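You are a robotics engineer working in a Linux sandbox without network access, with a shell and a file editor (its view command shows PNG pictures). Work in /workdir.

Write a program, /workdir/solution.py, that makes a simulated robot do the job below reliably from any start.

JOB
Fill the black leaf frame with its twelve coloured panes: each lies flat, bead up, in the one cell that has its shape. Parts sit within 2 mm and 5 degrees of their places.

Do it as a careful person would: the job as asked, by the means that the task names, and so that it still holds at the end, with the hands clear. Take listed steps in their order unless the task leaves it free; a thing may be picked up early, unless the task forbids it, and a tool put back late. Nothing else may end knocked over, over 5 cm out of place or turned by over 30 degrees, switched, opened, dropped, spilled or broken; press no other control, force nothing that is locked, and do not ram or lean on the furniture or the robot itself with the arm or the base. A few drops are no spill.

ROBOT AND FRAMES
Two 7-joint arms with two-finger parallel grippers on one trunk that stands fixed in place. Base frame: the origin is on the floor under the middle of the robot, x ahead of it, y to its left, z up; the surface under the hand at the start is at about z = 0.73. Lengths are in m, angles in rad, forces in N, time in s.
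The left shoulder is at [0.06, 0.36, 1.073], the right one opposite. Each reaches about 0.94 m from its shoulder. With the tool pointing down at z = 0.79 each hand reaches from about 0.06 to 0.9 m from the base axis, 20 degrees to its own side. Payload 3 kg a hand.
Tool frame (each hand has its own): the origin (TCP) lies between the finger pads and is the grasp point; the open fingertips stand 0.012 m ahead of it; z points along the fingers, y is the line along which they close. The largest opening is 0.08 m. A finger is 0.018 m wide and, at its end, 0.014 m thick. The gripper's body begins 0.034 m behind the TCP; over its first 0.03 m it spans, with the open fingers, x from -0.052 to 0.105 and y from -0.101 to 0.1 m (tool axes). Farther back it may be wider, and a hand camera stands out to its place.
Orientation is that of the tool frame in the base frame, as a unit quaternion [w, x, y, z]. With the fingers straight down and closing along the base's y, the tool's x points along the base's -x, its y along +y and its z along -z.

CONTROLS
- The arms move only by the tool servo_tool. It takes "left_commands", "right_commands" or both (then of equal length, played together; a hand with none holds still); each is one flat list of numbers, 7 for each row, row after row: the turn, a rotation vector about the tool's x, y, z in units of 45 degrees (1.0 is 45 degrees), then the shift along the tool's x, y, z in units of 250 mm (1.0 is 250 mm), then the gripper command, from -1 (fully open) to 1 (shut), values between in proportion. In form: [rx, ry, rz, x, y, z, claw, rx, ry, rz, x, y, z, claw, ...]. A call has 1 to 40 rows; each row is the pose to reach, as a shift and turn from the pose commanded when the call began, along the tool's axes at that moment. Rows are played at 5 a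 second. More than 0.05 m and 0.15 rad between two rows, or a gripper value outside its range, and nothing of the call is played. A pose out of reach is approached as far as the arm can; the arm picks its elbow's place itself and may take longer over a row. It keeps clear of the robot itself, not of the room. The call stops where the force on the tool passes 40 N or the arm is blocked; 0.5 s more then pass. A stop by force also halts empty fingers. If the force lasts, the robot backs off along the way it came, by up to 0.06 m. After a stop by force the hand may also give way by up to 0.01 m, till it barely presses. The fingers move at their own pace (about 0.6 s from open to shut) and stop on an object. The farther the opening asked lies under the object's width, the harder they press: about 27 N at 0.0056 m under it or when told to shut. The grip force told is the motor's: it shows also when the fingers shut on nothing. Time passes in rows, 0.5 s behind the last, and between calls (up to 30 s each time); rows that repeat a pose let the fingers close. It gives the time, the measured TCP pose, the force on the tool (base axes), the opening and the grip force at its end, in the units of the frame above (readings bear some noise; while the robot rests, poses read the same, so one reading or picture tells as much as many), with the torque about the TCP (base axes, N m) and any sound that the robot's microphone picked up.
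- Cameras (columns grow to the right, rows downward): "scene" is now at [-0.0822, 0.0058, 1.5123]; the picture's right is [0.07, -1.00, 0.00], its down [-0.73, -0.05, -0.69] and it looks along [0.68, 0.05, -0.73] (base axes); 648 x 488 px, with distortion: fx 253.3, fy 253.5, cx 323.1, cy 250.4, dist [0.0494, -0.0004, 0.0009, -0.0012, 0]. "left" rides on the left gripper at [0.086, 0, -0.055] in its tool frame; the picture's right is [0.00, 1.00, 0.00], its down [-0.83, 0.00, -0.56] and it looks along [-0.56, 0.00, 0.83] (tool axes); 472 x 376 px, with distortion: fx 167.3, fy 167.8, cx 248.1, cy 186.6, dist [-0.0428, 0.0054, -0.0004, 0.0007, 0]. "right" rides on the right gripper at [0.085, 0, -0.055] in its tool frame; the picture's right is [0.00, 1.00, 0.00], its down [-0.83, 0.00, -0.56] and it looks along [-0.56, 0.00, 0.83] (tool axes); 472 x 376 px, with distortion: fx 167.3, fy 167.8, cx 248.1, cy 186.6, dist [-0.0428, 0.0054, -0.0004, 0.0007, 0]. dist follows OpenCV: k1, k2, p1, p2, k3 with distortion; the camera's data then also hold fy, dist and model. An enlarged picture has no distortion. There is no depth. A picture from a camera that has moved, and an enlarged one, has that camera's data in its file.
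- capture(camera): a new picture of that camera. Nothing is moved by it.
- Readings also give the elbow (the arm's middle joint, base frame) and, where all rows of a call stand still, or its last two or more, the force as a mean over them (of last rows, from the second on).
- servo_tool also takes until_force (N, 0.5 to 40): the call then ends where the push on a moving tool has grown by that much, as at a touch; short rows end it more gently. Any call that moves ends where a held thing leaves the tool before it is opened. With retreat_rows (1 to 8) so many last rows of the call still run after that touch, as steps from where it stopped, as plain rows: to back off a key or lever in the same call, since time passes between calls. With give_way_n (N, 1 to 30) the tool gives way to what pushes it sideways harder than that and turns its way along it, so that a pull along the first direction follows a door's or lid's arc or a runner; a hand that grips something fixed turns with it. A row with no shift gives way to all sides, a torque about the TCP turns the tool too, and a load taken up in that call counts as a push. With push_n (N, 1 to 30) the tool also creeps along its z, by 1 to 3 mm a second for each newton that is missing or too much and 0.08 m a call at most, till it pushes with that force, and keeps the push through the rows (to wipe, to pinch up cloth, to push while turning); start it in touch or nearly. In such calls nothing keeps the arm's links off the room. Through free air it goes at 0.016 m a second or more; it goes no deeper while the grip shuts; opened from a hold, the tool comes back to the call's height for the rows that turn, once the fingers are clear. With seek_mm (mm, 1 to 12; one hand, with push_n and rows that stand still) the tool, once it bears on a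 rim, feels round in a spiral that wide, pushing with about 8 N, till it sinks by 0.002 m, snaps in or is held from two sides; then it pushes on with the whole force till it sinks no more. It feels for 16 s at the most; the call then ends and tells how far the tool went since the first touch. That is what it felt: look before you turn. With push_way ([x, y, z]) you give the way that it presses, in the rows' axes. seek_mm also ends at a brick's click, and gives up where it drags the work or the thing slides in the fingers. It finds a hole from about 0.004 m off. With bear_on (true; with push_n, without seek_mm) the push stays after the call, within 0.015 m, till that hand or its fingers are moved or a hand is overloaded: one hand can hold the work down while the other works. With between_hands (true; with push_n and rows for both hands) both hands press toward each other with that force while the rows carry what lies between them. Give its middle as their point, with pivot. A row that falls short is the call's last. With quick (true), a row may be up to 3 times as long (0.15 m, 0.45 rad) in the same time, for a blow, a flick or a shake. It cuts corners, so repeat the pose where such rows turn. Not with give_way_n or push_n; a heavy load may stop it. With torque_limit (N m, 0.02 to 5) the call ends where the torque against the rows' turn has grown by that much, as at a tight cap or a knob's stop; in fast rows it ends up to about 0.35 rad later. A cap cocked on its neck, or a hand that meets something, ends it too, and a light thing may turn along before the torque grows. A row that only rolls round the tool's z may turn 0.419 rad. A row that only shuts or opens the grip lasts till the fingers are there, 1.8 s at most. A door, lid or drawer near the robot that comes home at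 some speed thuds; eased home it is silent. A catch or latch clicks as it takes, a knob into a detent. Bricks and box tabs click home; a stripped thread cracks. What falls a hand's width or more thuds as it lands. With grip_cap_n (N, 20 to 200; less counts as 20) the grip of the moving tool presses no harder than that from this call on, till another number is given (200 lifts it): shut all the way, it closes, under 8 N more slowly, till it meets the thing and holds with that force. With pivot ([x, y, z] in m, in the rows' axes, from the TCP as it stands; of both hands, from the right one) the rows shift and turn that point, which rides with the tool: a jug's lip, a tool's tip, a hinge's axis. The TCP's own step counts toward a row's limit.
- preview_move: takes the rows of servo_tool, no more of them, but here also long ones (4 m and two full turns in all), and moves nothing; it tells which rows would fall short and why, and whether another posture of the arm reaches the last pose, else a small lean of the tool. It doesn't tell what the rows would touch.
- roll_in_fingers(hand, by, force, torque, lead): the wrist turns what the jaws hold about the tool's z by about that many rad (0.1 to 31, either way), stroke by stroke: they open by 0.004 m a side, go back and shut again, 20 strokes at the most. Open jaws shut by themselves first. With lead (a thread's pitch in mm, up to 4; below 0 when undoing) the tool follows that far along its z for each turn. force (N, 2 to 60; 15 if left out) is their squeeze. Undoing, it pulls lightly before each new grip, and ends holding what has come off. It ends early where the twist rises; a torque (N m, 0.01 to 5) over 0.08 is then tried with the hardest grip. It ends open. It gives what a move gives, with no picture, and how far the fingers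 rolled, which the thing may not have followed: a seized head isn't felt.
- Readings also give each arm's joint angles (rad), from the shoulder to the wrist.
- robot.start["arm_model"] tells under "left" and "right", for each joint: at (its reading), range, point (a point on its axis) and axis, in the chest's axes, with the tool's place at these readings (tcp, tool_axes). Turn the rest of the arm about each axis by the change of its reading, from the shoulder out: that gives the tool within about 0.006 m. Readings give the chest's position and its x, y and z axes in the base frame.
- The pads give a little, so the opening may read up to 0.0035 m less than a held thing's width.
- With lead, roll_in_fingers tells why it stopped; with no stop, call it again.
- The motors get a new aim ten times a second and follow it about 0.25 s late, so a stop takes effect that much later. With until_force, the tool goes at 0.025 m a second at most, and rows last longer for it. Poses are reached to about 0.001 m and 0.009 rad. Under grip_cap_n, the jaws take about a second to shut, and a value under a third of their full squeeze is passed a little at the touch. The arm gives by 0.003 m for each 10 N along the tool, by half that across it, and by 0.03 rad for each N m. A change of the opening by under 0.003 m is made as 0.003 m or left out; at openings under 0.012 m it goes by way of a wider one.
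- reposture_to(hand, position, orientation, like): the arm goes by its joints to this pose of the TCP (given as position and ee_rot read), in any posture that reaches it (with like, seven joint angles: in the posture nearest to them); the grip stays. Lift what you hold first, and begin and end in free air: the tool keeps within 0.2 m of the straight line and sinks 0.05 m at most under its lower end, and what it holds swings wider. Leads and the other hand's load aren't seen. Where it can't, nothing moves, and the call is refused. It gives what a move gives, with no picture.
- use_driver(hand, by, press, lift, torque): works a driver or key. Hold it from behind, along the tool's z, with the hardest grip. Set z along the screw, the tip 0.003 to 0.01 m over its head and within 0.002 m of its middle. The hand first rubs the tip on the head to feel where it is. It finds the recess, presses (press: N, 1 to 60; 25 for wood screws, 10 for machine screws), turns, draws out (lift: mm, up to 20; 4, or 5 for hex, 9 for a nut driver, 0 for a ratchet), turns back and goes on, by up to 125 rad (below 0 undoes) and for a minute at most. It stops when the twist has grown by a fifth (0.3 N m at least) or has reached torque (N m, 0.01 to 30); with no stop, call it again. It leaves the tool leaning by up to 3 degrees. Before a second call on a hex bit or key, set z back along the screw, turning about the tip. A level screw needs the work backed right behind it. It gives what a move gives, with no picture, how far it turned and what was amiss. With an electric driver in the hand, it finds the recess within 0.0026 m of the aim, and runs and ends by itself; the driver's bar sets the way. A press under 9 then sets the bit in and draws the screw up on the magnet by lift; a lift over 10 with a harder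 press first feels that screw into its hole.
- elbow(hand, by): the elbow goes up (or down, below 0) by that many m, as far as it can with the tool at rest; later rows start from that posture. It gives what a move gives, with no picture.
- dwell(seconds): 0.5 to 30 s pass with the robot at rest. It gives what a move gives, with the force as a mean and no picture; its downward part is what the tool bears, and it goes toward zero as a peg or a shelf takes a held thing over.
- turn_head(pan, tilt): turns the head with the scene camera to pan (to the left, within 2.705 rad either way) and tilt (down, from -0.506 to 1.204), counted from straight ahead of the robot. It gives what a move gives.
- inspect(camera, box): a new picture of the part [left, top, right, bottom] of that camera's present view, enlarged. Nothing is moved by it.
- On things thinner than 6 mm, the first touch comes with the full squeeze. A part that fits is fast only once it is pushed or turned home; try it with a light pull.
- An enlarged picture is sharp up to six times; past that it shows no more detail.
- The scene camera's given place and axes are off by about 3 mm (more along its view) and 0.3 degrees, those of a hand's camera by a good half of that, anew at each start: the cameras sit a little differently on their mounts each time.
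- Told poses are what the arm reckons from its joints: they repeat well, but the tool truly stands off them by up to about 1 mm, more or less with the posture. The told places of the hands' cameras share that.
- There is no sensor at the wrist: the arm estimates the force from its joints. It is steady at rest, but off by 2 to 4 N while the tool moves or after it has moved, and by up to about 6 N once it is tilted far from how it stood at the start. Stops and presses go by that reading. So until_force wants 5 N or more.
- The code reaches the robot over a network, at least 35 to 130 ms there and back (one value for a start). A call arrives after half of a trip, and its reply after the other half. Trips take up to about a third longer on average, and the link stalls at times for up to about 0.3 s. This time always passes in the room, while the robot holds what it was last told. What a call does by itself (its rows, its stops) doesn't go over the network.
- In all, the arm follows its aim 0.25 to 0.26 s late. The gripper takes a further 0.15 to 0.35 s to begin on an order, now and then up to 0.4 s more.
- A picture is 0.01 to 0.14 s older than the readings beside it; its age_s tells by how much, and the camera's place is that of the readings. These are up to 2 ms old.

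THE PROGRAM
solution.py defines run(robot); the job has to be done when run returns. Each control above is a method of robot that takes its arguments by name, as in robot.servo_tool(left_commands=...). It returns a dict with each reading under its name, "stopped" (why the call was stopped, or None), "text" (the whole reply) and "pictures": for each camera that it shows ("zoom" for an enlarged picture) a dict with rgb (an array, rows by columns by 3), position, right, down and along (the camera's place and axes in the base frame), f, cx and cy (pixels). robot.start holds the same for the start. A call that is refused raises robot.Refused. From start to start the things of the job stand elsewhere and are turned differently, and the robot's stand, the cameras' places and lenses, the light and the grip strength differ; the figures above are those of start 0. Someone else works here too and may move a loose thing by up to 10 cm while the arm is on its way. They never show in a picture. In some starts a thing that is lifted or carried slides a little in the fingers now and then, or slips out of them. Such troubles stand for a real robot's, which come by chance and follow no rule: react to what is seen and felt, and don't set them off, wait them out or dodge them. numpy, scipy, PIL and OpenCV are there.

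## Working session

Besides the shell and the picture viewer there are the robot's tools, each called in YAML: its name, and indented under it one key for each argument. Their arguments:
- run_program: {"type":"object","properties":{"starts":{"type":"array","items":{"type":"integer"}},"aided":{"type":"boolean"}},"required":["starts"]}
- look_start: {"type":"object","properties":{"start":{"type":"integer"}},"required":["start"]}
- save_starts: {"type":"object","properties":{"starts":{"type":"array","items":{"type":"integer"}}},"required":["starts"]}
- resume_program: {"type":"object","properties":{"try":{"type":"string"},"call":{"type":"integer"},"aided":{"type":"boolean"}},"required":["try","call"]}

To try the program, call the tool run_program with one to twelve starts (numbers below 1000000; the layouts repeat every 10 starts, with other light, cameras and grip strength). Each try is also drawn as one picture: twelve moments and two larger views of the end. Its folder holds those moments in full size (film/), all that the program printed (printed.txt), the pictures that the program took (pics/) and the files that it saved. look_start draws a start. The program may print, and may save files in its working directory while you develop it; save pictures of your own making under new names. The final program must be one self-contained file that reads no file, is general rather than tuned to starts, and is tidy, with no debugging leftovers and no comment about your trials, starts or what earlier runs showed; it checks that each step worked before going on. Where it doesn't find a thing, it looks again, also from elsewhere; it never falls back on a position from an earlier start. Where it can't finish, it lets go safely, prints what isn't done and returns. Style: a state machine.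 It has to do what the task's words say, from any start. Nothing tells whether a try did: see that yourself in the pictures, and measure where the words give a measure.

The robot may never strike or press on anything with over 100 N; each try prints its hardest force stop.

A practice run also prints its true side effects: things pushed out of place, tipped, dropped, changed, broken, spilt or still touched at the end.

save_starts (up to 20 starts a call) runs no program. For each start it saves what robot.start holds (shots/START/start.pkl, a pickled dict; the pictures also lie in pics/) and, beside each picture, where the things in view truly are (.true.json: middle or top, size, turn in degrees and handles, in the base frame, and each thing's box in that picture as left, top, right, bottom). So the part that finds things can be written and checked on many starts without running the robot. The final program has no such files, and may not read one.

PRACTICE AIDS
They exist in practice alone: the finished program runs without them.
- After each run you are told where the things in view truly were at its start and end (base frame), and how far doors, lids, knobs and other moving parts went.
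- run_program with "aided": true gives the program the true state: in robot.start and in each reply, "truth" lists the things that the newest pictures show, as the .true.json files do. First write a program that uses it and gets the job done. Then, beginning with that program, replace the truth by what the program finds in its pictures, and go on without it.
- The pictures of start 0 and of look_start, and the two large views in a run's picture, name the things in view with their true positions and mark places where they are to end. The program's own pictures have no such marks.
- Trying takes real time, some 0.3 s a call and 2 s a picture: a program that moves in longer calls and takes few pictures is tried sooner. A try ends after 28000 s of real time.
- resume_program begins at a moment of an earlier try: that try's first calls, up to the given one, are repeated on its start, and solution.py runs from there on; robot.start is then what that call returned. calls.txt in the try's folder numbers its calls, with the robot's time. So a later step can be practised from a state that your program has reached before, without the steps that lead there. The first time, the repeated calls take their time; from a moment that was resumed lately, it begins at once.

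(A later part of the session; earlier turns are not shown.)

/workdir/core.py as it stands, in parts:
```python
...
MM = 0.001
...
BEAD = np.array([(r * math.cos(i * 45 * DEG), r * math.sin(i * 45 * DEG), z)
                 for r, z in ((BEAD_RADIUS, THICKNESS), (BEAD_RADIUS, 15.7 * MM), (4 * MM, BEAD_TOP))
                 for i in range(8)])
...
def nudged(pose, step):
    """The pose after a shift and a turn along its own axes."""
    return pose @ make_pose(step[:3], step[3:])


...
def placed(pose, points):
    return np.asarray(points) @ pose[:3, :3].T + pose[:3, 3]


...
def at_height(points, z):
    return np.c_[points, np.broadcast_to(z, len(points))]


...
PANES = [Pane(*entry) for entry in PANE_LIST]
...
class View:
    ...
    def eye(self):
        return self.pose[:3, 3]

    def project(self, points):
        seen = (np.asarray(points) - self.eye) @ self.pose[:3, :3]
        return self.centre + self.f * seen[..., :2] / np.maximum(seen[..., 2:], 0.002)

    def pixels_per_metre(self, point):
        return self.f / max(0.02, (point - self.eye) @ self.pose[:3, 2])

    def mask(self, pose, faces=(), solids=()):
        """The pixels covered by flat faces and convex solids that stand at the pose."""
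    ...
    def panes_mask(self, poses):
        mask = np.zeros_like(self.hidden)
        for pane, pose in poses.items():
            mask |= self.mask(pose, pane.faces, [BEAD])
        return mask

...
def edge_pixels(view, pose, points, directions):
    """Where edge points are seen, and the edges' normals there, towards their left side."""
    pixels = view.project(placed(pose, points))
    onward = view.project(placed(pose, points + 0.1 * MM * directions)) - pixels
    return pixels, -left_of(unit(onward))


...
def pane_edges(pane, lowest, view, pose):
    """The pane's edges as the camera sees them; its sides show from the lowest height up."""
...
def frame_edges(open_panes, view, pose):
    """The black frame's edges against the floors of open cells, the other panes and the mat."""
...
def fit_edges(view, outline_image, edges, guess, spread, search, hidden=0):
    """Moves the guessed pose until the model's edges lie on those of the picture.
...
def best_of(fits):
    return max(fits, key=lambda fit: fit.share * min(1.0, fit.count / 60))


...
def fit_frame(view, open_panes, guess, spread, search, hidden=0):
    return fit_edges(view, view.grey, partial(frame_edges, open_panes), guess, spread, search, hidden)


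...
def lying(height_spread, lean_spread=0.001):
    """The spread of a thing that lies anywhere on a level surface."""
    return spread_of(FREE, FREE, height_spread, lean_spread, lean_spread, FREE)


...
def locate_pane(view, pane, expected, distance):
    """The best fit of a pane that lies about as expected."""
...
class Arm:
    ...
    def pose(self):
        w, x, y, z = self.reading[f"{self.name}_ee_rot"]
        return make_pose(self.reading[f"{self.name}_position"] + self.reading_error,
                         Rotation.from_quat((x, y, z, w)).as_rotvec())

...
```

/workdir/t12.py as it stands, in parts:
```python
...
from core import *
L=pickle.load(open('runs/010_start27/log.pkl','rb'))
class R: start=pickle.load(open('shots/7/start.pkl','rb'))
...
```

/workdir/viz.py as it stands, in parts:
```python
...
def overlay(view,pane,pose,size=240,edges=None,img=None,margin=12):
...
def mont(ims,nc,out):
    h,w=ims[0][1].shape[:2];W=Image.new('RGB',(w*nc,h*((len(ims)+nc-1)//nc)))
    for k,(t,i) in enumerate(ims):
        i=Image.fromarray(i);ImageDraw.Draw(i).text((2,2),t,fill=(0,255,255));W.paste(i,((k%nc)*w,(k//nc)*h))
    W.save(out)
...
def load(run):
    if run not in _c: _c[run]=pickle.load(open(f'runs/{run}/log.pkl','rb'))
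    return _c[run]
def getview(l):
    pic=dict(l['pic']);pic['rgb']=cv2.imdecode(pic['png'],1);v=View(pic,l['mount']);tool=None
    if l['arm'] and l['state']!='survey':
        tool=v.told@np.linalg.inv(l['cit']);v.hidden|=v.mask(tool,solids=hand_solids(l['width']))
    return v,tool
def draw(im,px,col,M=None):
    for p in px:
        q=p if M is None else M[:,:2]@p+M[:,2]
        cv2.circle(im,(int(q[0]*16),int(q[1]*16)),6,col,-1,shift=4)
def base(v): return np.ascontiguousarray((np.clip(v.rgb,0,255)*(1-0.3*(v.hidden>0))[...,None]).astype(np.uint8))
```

```bash
cd /workdir && grep -n -B4 -A3 -E "frame 0.(00|63|72|78)|seated 5 0.(73|90)" runs/010_start*/log.txt | cut -c10-150 | head -70; grep -h -A1 -E "slid\? 0.(18|22)" runs/010_start*/log.txt; cat show.py viz.py
```

```text
start21/log.txt-273-   insert 0.27 [-0.80 -1.30 1.60]
start21/log.txt-274-   floor 0.57 [-0.40 0.10 4.00]
start21/log.txt-275-check call 197 t 302.60
start21/log.txt-276-   pic 57
start21/log.txt:277:     frame 0.63 265 [-0.04 -0.07 0.19 1.81 -0.77 -0.35] [0.07 0.04 0.13]
start21/log.txt:278:   seated 5 0.73 448 1.29
start21/log.txt-279-choose call 198 t 302.60
start21/log.txt-280-approach call 202 t 311.80 pane 11 right h 112 tilt 10 cost 1.38 
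start21/log.txt-281-   pic 58

start21/log.txt-284-carry call 207 t 326.00
start21/log.txt-285-align call 210 t 334.20
start21/log.txt-286-   pic 59
start21/log.txt-287-     grip 0.86 113 [-2.56 -0.09 19.73] [-0.14 -0.09 0.53 1.14 -1.56 12.54]
start21/log.txt:288:     frame 0.78 167 [-0.27 -0.74 0.22 1.39 0.30 -3.14] [0.12 0.21 0.19]
start21/log.txt-289-   align 0.35 [0.01 0.17 29.89 -3.13 -2.26 -7.13]
start21/log.txt-290-   pic 60
start21/log.txt-291-     slid? 0.75 0.76

start27/log.txt-298-   floor 0.18 [-1.50 -0.70 0.90]
start27/log.txt-299-check call 219 t 335.90
start27/log.txt-300-   pic 62
start27/log.txt-301-     frame 0.90 306 [0.10 -0.10 -0.06 0.17 0.47 0.24] [0.09 0.06 0.10]
start27/log.txt:302:   seated 5 0.90 514 1.56
start27/log.txt-303-choose call 220 t 335.90
start27/log.txt-304-approach call 221 t 335.90 pane 3 left h 112 tilt 20 cost 1.73 [0.50 0.09]
start27/log.txt-305-   pic 63

start34/log.txt-214-   insert -0.01 [0.50 -0.60 -0.10]
start34/log.txt-215-   floor -0.11 [3.30 0.80 -0.40]
start34/log.txt-216-check call 151 t 239.40
start34/log.txt-217-   pic 44
start34/log.txt:218:     frame 0.00 0 [0.00 0.00 0.00 0.00 -0.00 -0.00] [1000.00 1000.00 1.00]
start34/log.txt-219-   seated 8 0.72 206 0.71
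start34/log.txt-220-choose call 152 t 239.40
start34/log.txt-221-approach call 153 t 239.40 pane 2 left h 158 tilt -10 cost 0.66 

start34/log.txt-347-   insert -0.55 [-2.70 -1.10 -2.50]
start34/log.txt-348-   floor 0.05 [-2.80 -1.50 -2.80]
start34/log.txt-349-check call 265 t 427.90
start34/log.txt-350-   pic 72
start34/log.txt:351:     frame 0.72 209 [-0.31 -0.27 0.11 1.30 -0.66 -0.37] [0.12 0.09 0.11]
start34/log.txt-352-   seated 4 0.71 432 0.92
start34/log.txt-353-choose call 266 t 427.90
start34/log.txt-354-review call 266 t 427.90
     slid? 0.18 0.84
     grip 0.84 330 [0.70 -0.01 20.38] [0.13 -0.03 1.63 -2.41 4.25 54.54]
--
     slid? 0.22 0.85
     grip 0.85 312 [0.83 -0.61 21.06] [0.38 -0.46 2.17 -12.52 14.62 48.94]
import sys
from viz import *
L=load(sys.argv[1]);ims=[]
for i in map(int,sys.argv[2:]):
    l=L[i];v,tool=getview(l);im=base(v)
    if l['grip'] is not None:
        p=PANES[l['pane']];g=tool@l['grip']
        draw(im,edge_pixels(v,g,*pane_edges(p,0,v,g)[:2])[0][::2],(0,255,255))
    if l['frame'] is not None:
        op=[p for k,p in enumerate(PANES) if k not in l['seated']]
        draw(im,edge_pixels(v,l['frame'],*frame_edges(op,v,l["frame"])[:2])[0][::2],(255,0,255))
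    ims.append((f"{i} {l['state']} {l['pane']}",im))
mont(ims,3,'m.png')
from core import *
from PIL import Image, ImageDraw
def overlay(view,pane,pose,size=240,edges=None,img=None,margin=12):
    pts,dirs,_=(edges or (lambda v,p:pane_edges(pane,0,v,p)))(view,pose)
    px,nr=edge_pixels(view,pose,pts,dirs)
    lo=np.maximum(px.min(0)-margin,0);hi=np.minimum(px.max(0)+margin,view.grey.shape[::-1]);c=(lo+hi)/2;h=(hi-lo).max()/2;s=size/(2*h)
    M=np.array([[s,0,size/2-s*c[0]],[0,s,size/2-s*c[1]]])
    rgb=np.clip(view.rgb,0,255)*(1-0.4*(view.hidden>0))[...,None]
    im=cv2.warpAffine(rgb.astype(np.uint8),M,(size,size),flags=cv2.INTER_CUBIC)
    image=view.rgb
    off,found=find_steps(image,px,nr,2.0)
    for p,o,f in list(zip(px,off,found))[::2]:
        q=(M[:,:2]@p+M[:,2])
        cv2.circle(im,(int(q[0]*16),int(q[1]*16)),8,(0,0,255) if f and abs(o)<0.75 else (255,0,255),-1,shift=4)
    return im
def mont(ims,nc,out):
    h,w=ims[0][1].shape[:2];W=Image.new('RGB',(w*nc,h*((len(ims)+nc-1)//nc)))
    for k,(t,i) in enumerate(ims):
        i=Image.fromarray(i);ImageDraw.Draw(i).text((2,2),t,fill=(0,255,255));W.paste(i,((k%nc)*w,(k//nc)*h))
    W.save(out)
import pickle
_c={}
def load(run):
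    if run not in _c: _c[run]=pickle.load(open(f'runs/{run}/log.pkl','rb'))
    return _c[run]
def getview(l):
    pic=dict(l['pic']);pic['rgb']=cv2.imdecode(pic['png'],1);v=View(pic,l['mount']);tool=None
    if l['arm'] and l['state']!='survey':
        tool=v.told@np.linalg.inv(l['cit']);v.hidden|=v.mask(tool,solids=hand_solids(l['width']))
    return v,tool
def draw(im,px,col,M=None):
    for p in px:
        q=p if M is None else M[:,:2]@p+M[:,2]
        cv2.circle(im,(int(q[0]*16),int(q[1]*16)),6,col,-1,shift=4)
def base(v): return np.ascontiguousarray((np.clip(v.rgb,0,255)*(1-0.3*(v.hidden>0))[...,None]).astype(np.uint8))
```

```bash
cd /workdir && python - <<'E'
from viz import *
ims=[]
for run,i in (('010_start21',57),('010_start34',44),('010_start34',72),('010_start27',62),('010_start21',59),('010_start21',60)):
    l=load(run)[i];v,tool=getview(l);im=base(v)
    op=[p for k,p in enumerate(PANES) if k not in l['seated'] and not (l['state']=='check' and k==l['pane'])]
    draw(im,edge_pixels(v,l['frame'],*frame_edges(op,v,l["frame"])[:2])[0][::2],(255,0,255))
    ims.append((f"{i} {l['state']} {l['pane']}",cv2.resize(im,(420,336))))
mont(ims,3,'m.png')
E
```

```text
(no output)
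```

View /workdir/m.png

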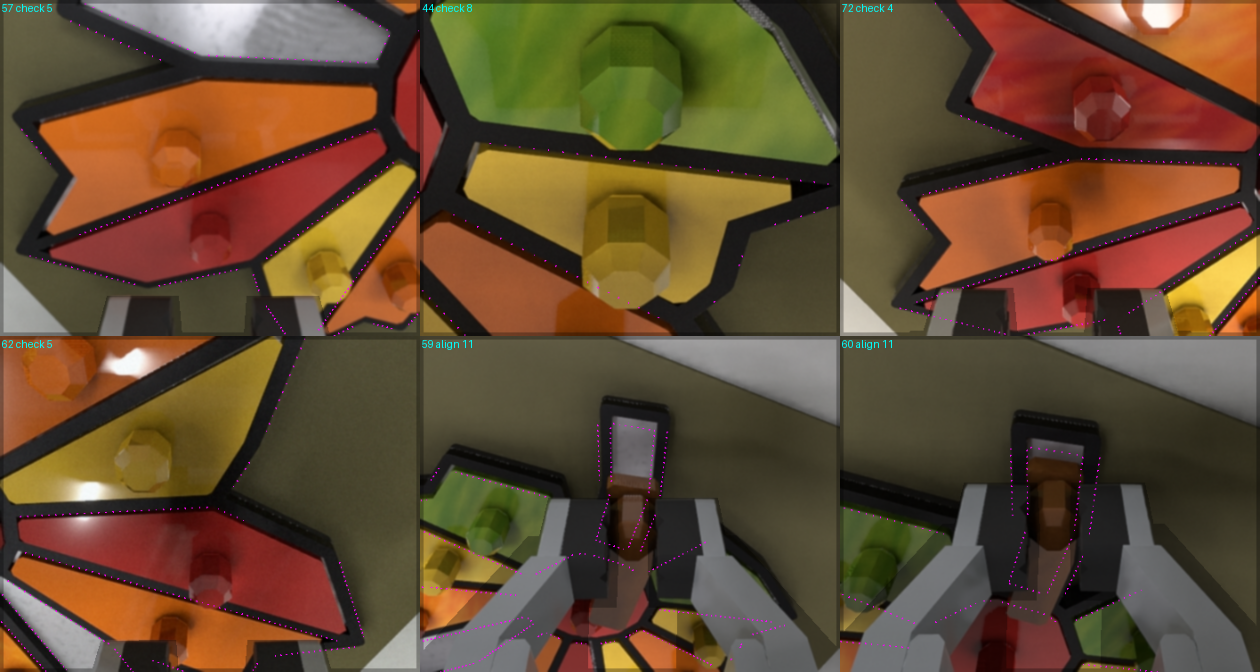

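```bash
cd /workdir && cat > t14.py <<'E'
from viz import *
def ctx(l):
    v,tool=getview(l)
    seated=[PANES[k] for k in l['seated']]+([PANES[l['pane']]] if l['state']=='check' else [])
    op=[p for p in PANES if p not in seated]
    loose={PANES[k]:q for k,q in l['loose'].items() if PANES[k] not in seated}
    if l['grip'] is not None: loose[PANES[l['pane']]]=tool@l['grip']
    hidden=v.panes_mask(loose)|v.mask(np.eye(4),solids=[placed(l['frame']@p.seat,BEAD) for p in seated])
    return v,op,hidden
if __name__=='__main__':
  ims=[]
  for run,i in (('010_start21',57),('010_start34',72),('010_start21',59)):
    l=load(run)[i];v,op,hidden=ctx(l)
    f=best_of([fit_frame(v,op,l['frame'],lying(MM,.002),s,hidden) for s in (MM,2.5*MM,7*MM)])
    v.hidden|=hidden
    ims.append((f"{i} {f.share:.2f}",overlay(v,None,f.pose,420,partial(frame_edges,op))))
  mont(ims,3,'m.png')
  rng=np.random.default_rng(0);res=[]
  for run in ('010_start21','010_start27','010_start34'):
    for i,l in enumerate(load(run)):
      if l['state']=='align' and i%2:
        v,op,hidden=ctx(l)
        for k in range(3):
            a=rng.uniform(0,6.28);r=rng.uniform(12,60)*MM
            g=nudged(l['frame'],np.r_[r*math.cos(a),r*math.sin(a),0,0,0,rng.normal()*.1])
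            f=best_of([fit_frame(v,op,g,lying(MM,.002),s,hidden) for s in (MM,2.5*MM,7*MM)])
            if np.linalg.norm(f.pose[:3,3]-l['frame'][:3,3])>2*MM: res.append((round(f.share,2),f.count))
  print(len(res),sorted(res)[::-1][:20])
E
python t14.py
```

```text
152 [(0.81, 139), (0.58, 52), (0.45, 43), (0.43, 143), (0.39, 66), (0.37, 20), (0.33, 64), (0.32, 45), (0.31, 145), (0.3, 84), (0.3, 32), (0.29, 23), (0.28, 117), (0.28, 116), (0.28, 20), (0.28, 13), (0.27, 91), (0.26, 35), (0.25, 34), (0.24, 77)]
```

View /workdir/m.png

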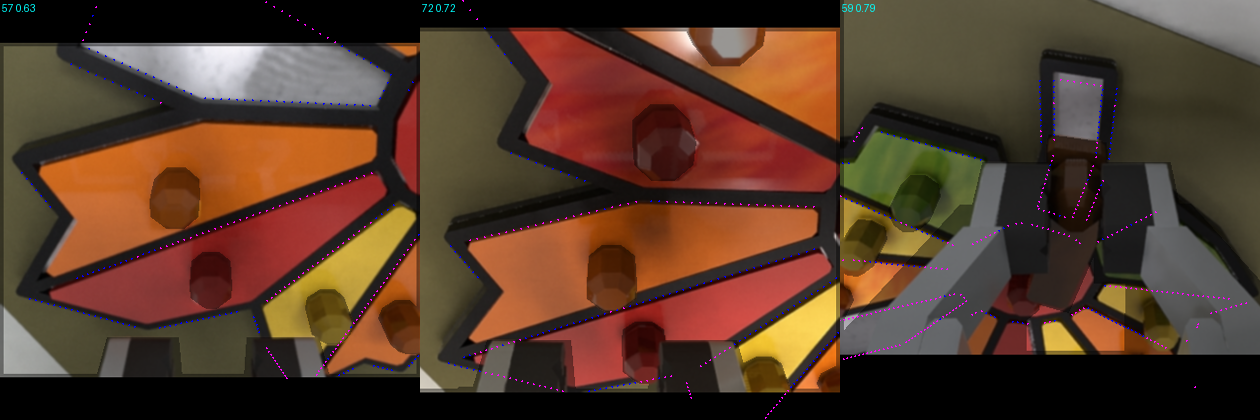

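```bash
cd /workdir && cat > t15.py <<'E'
from t14 import *
ims=[]
def crop(v,centre,r,px_sets,size=300):
    c=v.project(centre);h=r*v.pixels_per_metre(centre);s=size/(2*h)
    M=np.array([[s,0,size/2-s*c[0]],[0,s,size/2-s*c[1]]])
    im=cv2.warpAffine(np.clip(v.rgb*1.3,0,255).astype(np.uint8),M,(size,size),flags=cv2.INTER_CUBIC)
    for px,col in px_sets: draw(im,px,col,M)
    return im
for run in ('010_start21','010_start34'):
  L=load(run)
  idx=[i for i,l in enumerate(L) if l['pane']==11 and l['state'] in('approach','align','check')]
  print(run,[(i,L[i]['state']) for i in idx])
  for i in [idx[0],idx[1],idx[-2],idx[-1]]:
    l=L[i];v,op,hidden=ctx(l);p=PANES[11];tool=getview(l)[1]
    if l['state']=='approach':
        f=locate_pane(v,p,l['loose'][11],20*MM)
        ims.append((f"{i} look",crop(v,placed(f.pose,p.centre),32*MM,[(edge_pixels(v,f.pose,*pane_edges(p,0,v,f.pose)[:2])[0][::2],(0,255,255))])))
    else:
        f=best_of([fit_frame(v,op,l['frame'],lying(MM,.002),s,hidden) for s in (MM,2.5*MM,7*MM)])
        sets=[(edge_pixels(v,f.pose,*frame_edges(op,v,f.pose)[:2])[0],(255,0,255))]
        if l['grip'] is not None:
            g=tool@L[i+1]['grip'] if L[i+1]['grip'] is not None else tool@l['grip']
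            sets.append((edge_pixels(v,g,*pane_edges(p,0,v,g)[:2])[0][::2],(0,255,255)))
        ims.append((f"{i} {l['state']} {f.share:.2f}",crop(v,placed(f.pose@p.seat,p.centre),32*MM,sets)))
mont(ims,4,'m.png')
print(PANES[11].cell/MM, PANES[11].outline/MM)
E
python t15.py
```

```text
010_start21 [(58, 'approach'), (59, 'align'), (60, 'align'), (61, 'align'), (62, 'align'), (63, 'check')]
010_start34 [(55, 'approach'), (56, 'align'), (57, 'align'), (58, 'align'), (59, 'align'), (60, 'check')]
[[ -4.03049339 -55.13435232]
 [  5.81695177 -83.85059134]
 [ 20.88525437 -80.54079077]
 [ 10.75929986 -55.10967451]
 [  7.07414383 -27.49      ]
 [ -6.63653992 -27.49      ]] [[-13.83076157  19.75561067]
 [ -4.19968692  -8.32966802]
 [  9.53457472  -5.31289379]
 [ -0.33409917  19.47206774]
 [ -3.95364447  46.6       ]
 [-16.36139521  46.6       ]]
```

View /workdir/m.png

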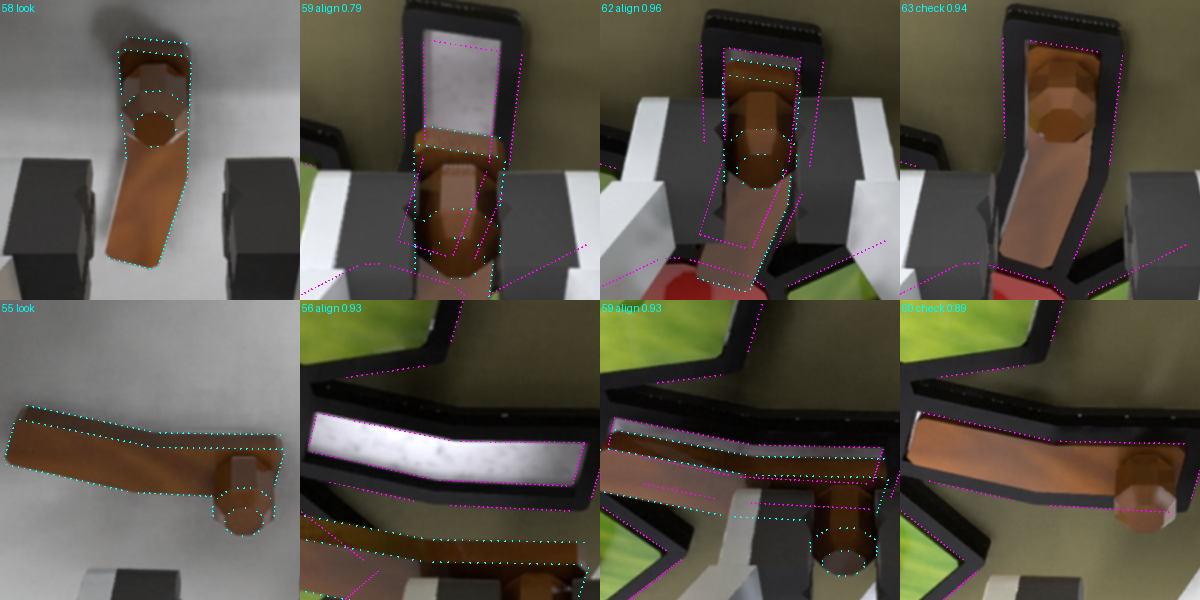

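```bash
cd /workdir && cat > t16.py <<'E'
from t14 import *
import core
def fe1(op,view,pose):
    p,d,o=frame_edges(op,view,pose);return p[o],d[o],o[o]
V={'all':frame_edges,'outl':fe1}
out={k:[] for k in V};sh={k:[] for k in V}
for run in ('010_start21','010_start27','010_start34'):
    L=load(run);prev={}
    for i,l in enumerate(L):
        if l['state']!='align': prev={};continue
        v,op,hidden=ctx(l);p=PANES[l['pane']];row=[]
        for k,e in V.items():
            f=best_of([fit_edges(v,v.grey,partial(e,op),l['frame'],lying(MM,.002),s,hidden) for s in (MM,2.5*MM,7*MM)])
            o=placed(f.pose@p.seat,at_height(p.outline,0))
            if k in prev: out[k].append((np.linalg.norm((o-prev[k])[:,:2],axis=1).max()/MM,len(l['seated']),run[-2:],i))
            sh[k].append((round(f.share,2),f.count,run[-2:],i,len(l['seated'])));prev[k]=o
for k in V:
    a=np.array([x[0] for x in out[k]]);print(k,len(a),np.percentile(a,[50,75,90,100]).round(2),[(round(x[0],2),*x[1:]) for x in sorted(out[k])[-5:]])
    print('  share',sorted(sh[k])[:6]);print('  count',sorted(sh[k],key=lambda x:x[1])[:6])
E
python t16.py
```

```text
all 66 [0.25 0.35 0.42 2.61] [(np.float64(0.47), 5, '34', 34), (np.float64(0.53), 2, '27', 19), (np.float64(0.6), 4, '21', 26), (np.float64(0.6), 0, '21', 8), (np.float64(2.61), 10, '21', 60)]
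  share [(0.79, 166, '21', 59, 10), (0.83, 140, '21', 68, 11), (0.85, 143, '21', 69, 11), (0.86, 130, '27', 67, 10), (0.86, 266, '21', 56, 9), (0.86, 378, '21', 54, 9)]
  count [(0.97, 55, '34', 43, 7), (1.0, 75, '21', 61, 10), (0.96, 77, '21', 62, 10), (0.98, 85, '27', 50, 7), (0.94, 88, '21', 60, 10), (0.99, 97, '21', 46, 7)]
outl 66 [0.25 0.34 0.44 0.62] [(np.float64(0.48), 5, '34', 34), (np.float64(0.52), 2, '27', 19), (np.float64(0.6), 0, '21', 8), (np.float64(0.61), 4, '21', 26), (np.float64(0.62), 10, '27', 67)]
  share [(0.76, 63, '27', 67, 10), (0.87, 284, '34', 12, 1), (0.89, 108, '21', 59, 10), (0.89, 231, '34', 37, 6), (0.89, 295, '34', 13, 1), (0.89, 306, '27', 8, 0)]
  count [(0.99, 38, '21', 61, 10), (0.96, 39, '21', 62, 10), (0.98, 46, '34', 43, 7), (0.96, 51, '21', 60, 10), (0.76, 63, '27', 67, 10), (0.99, 84, '27', 50, 7)]
```

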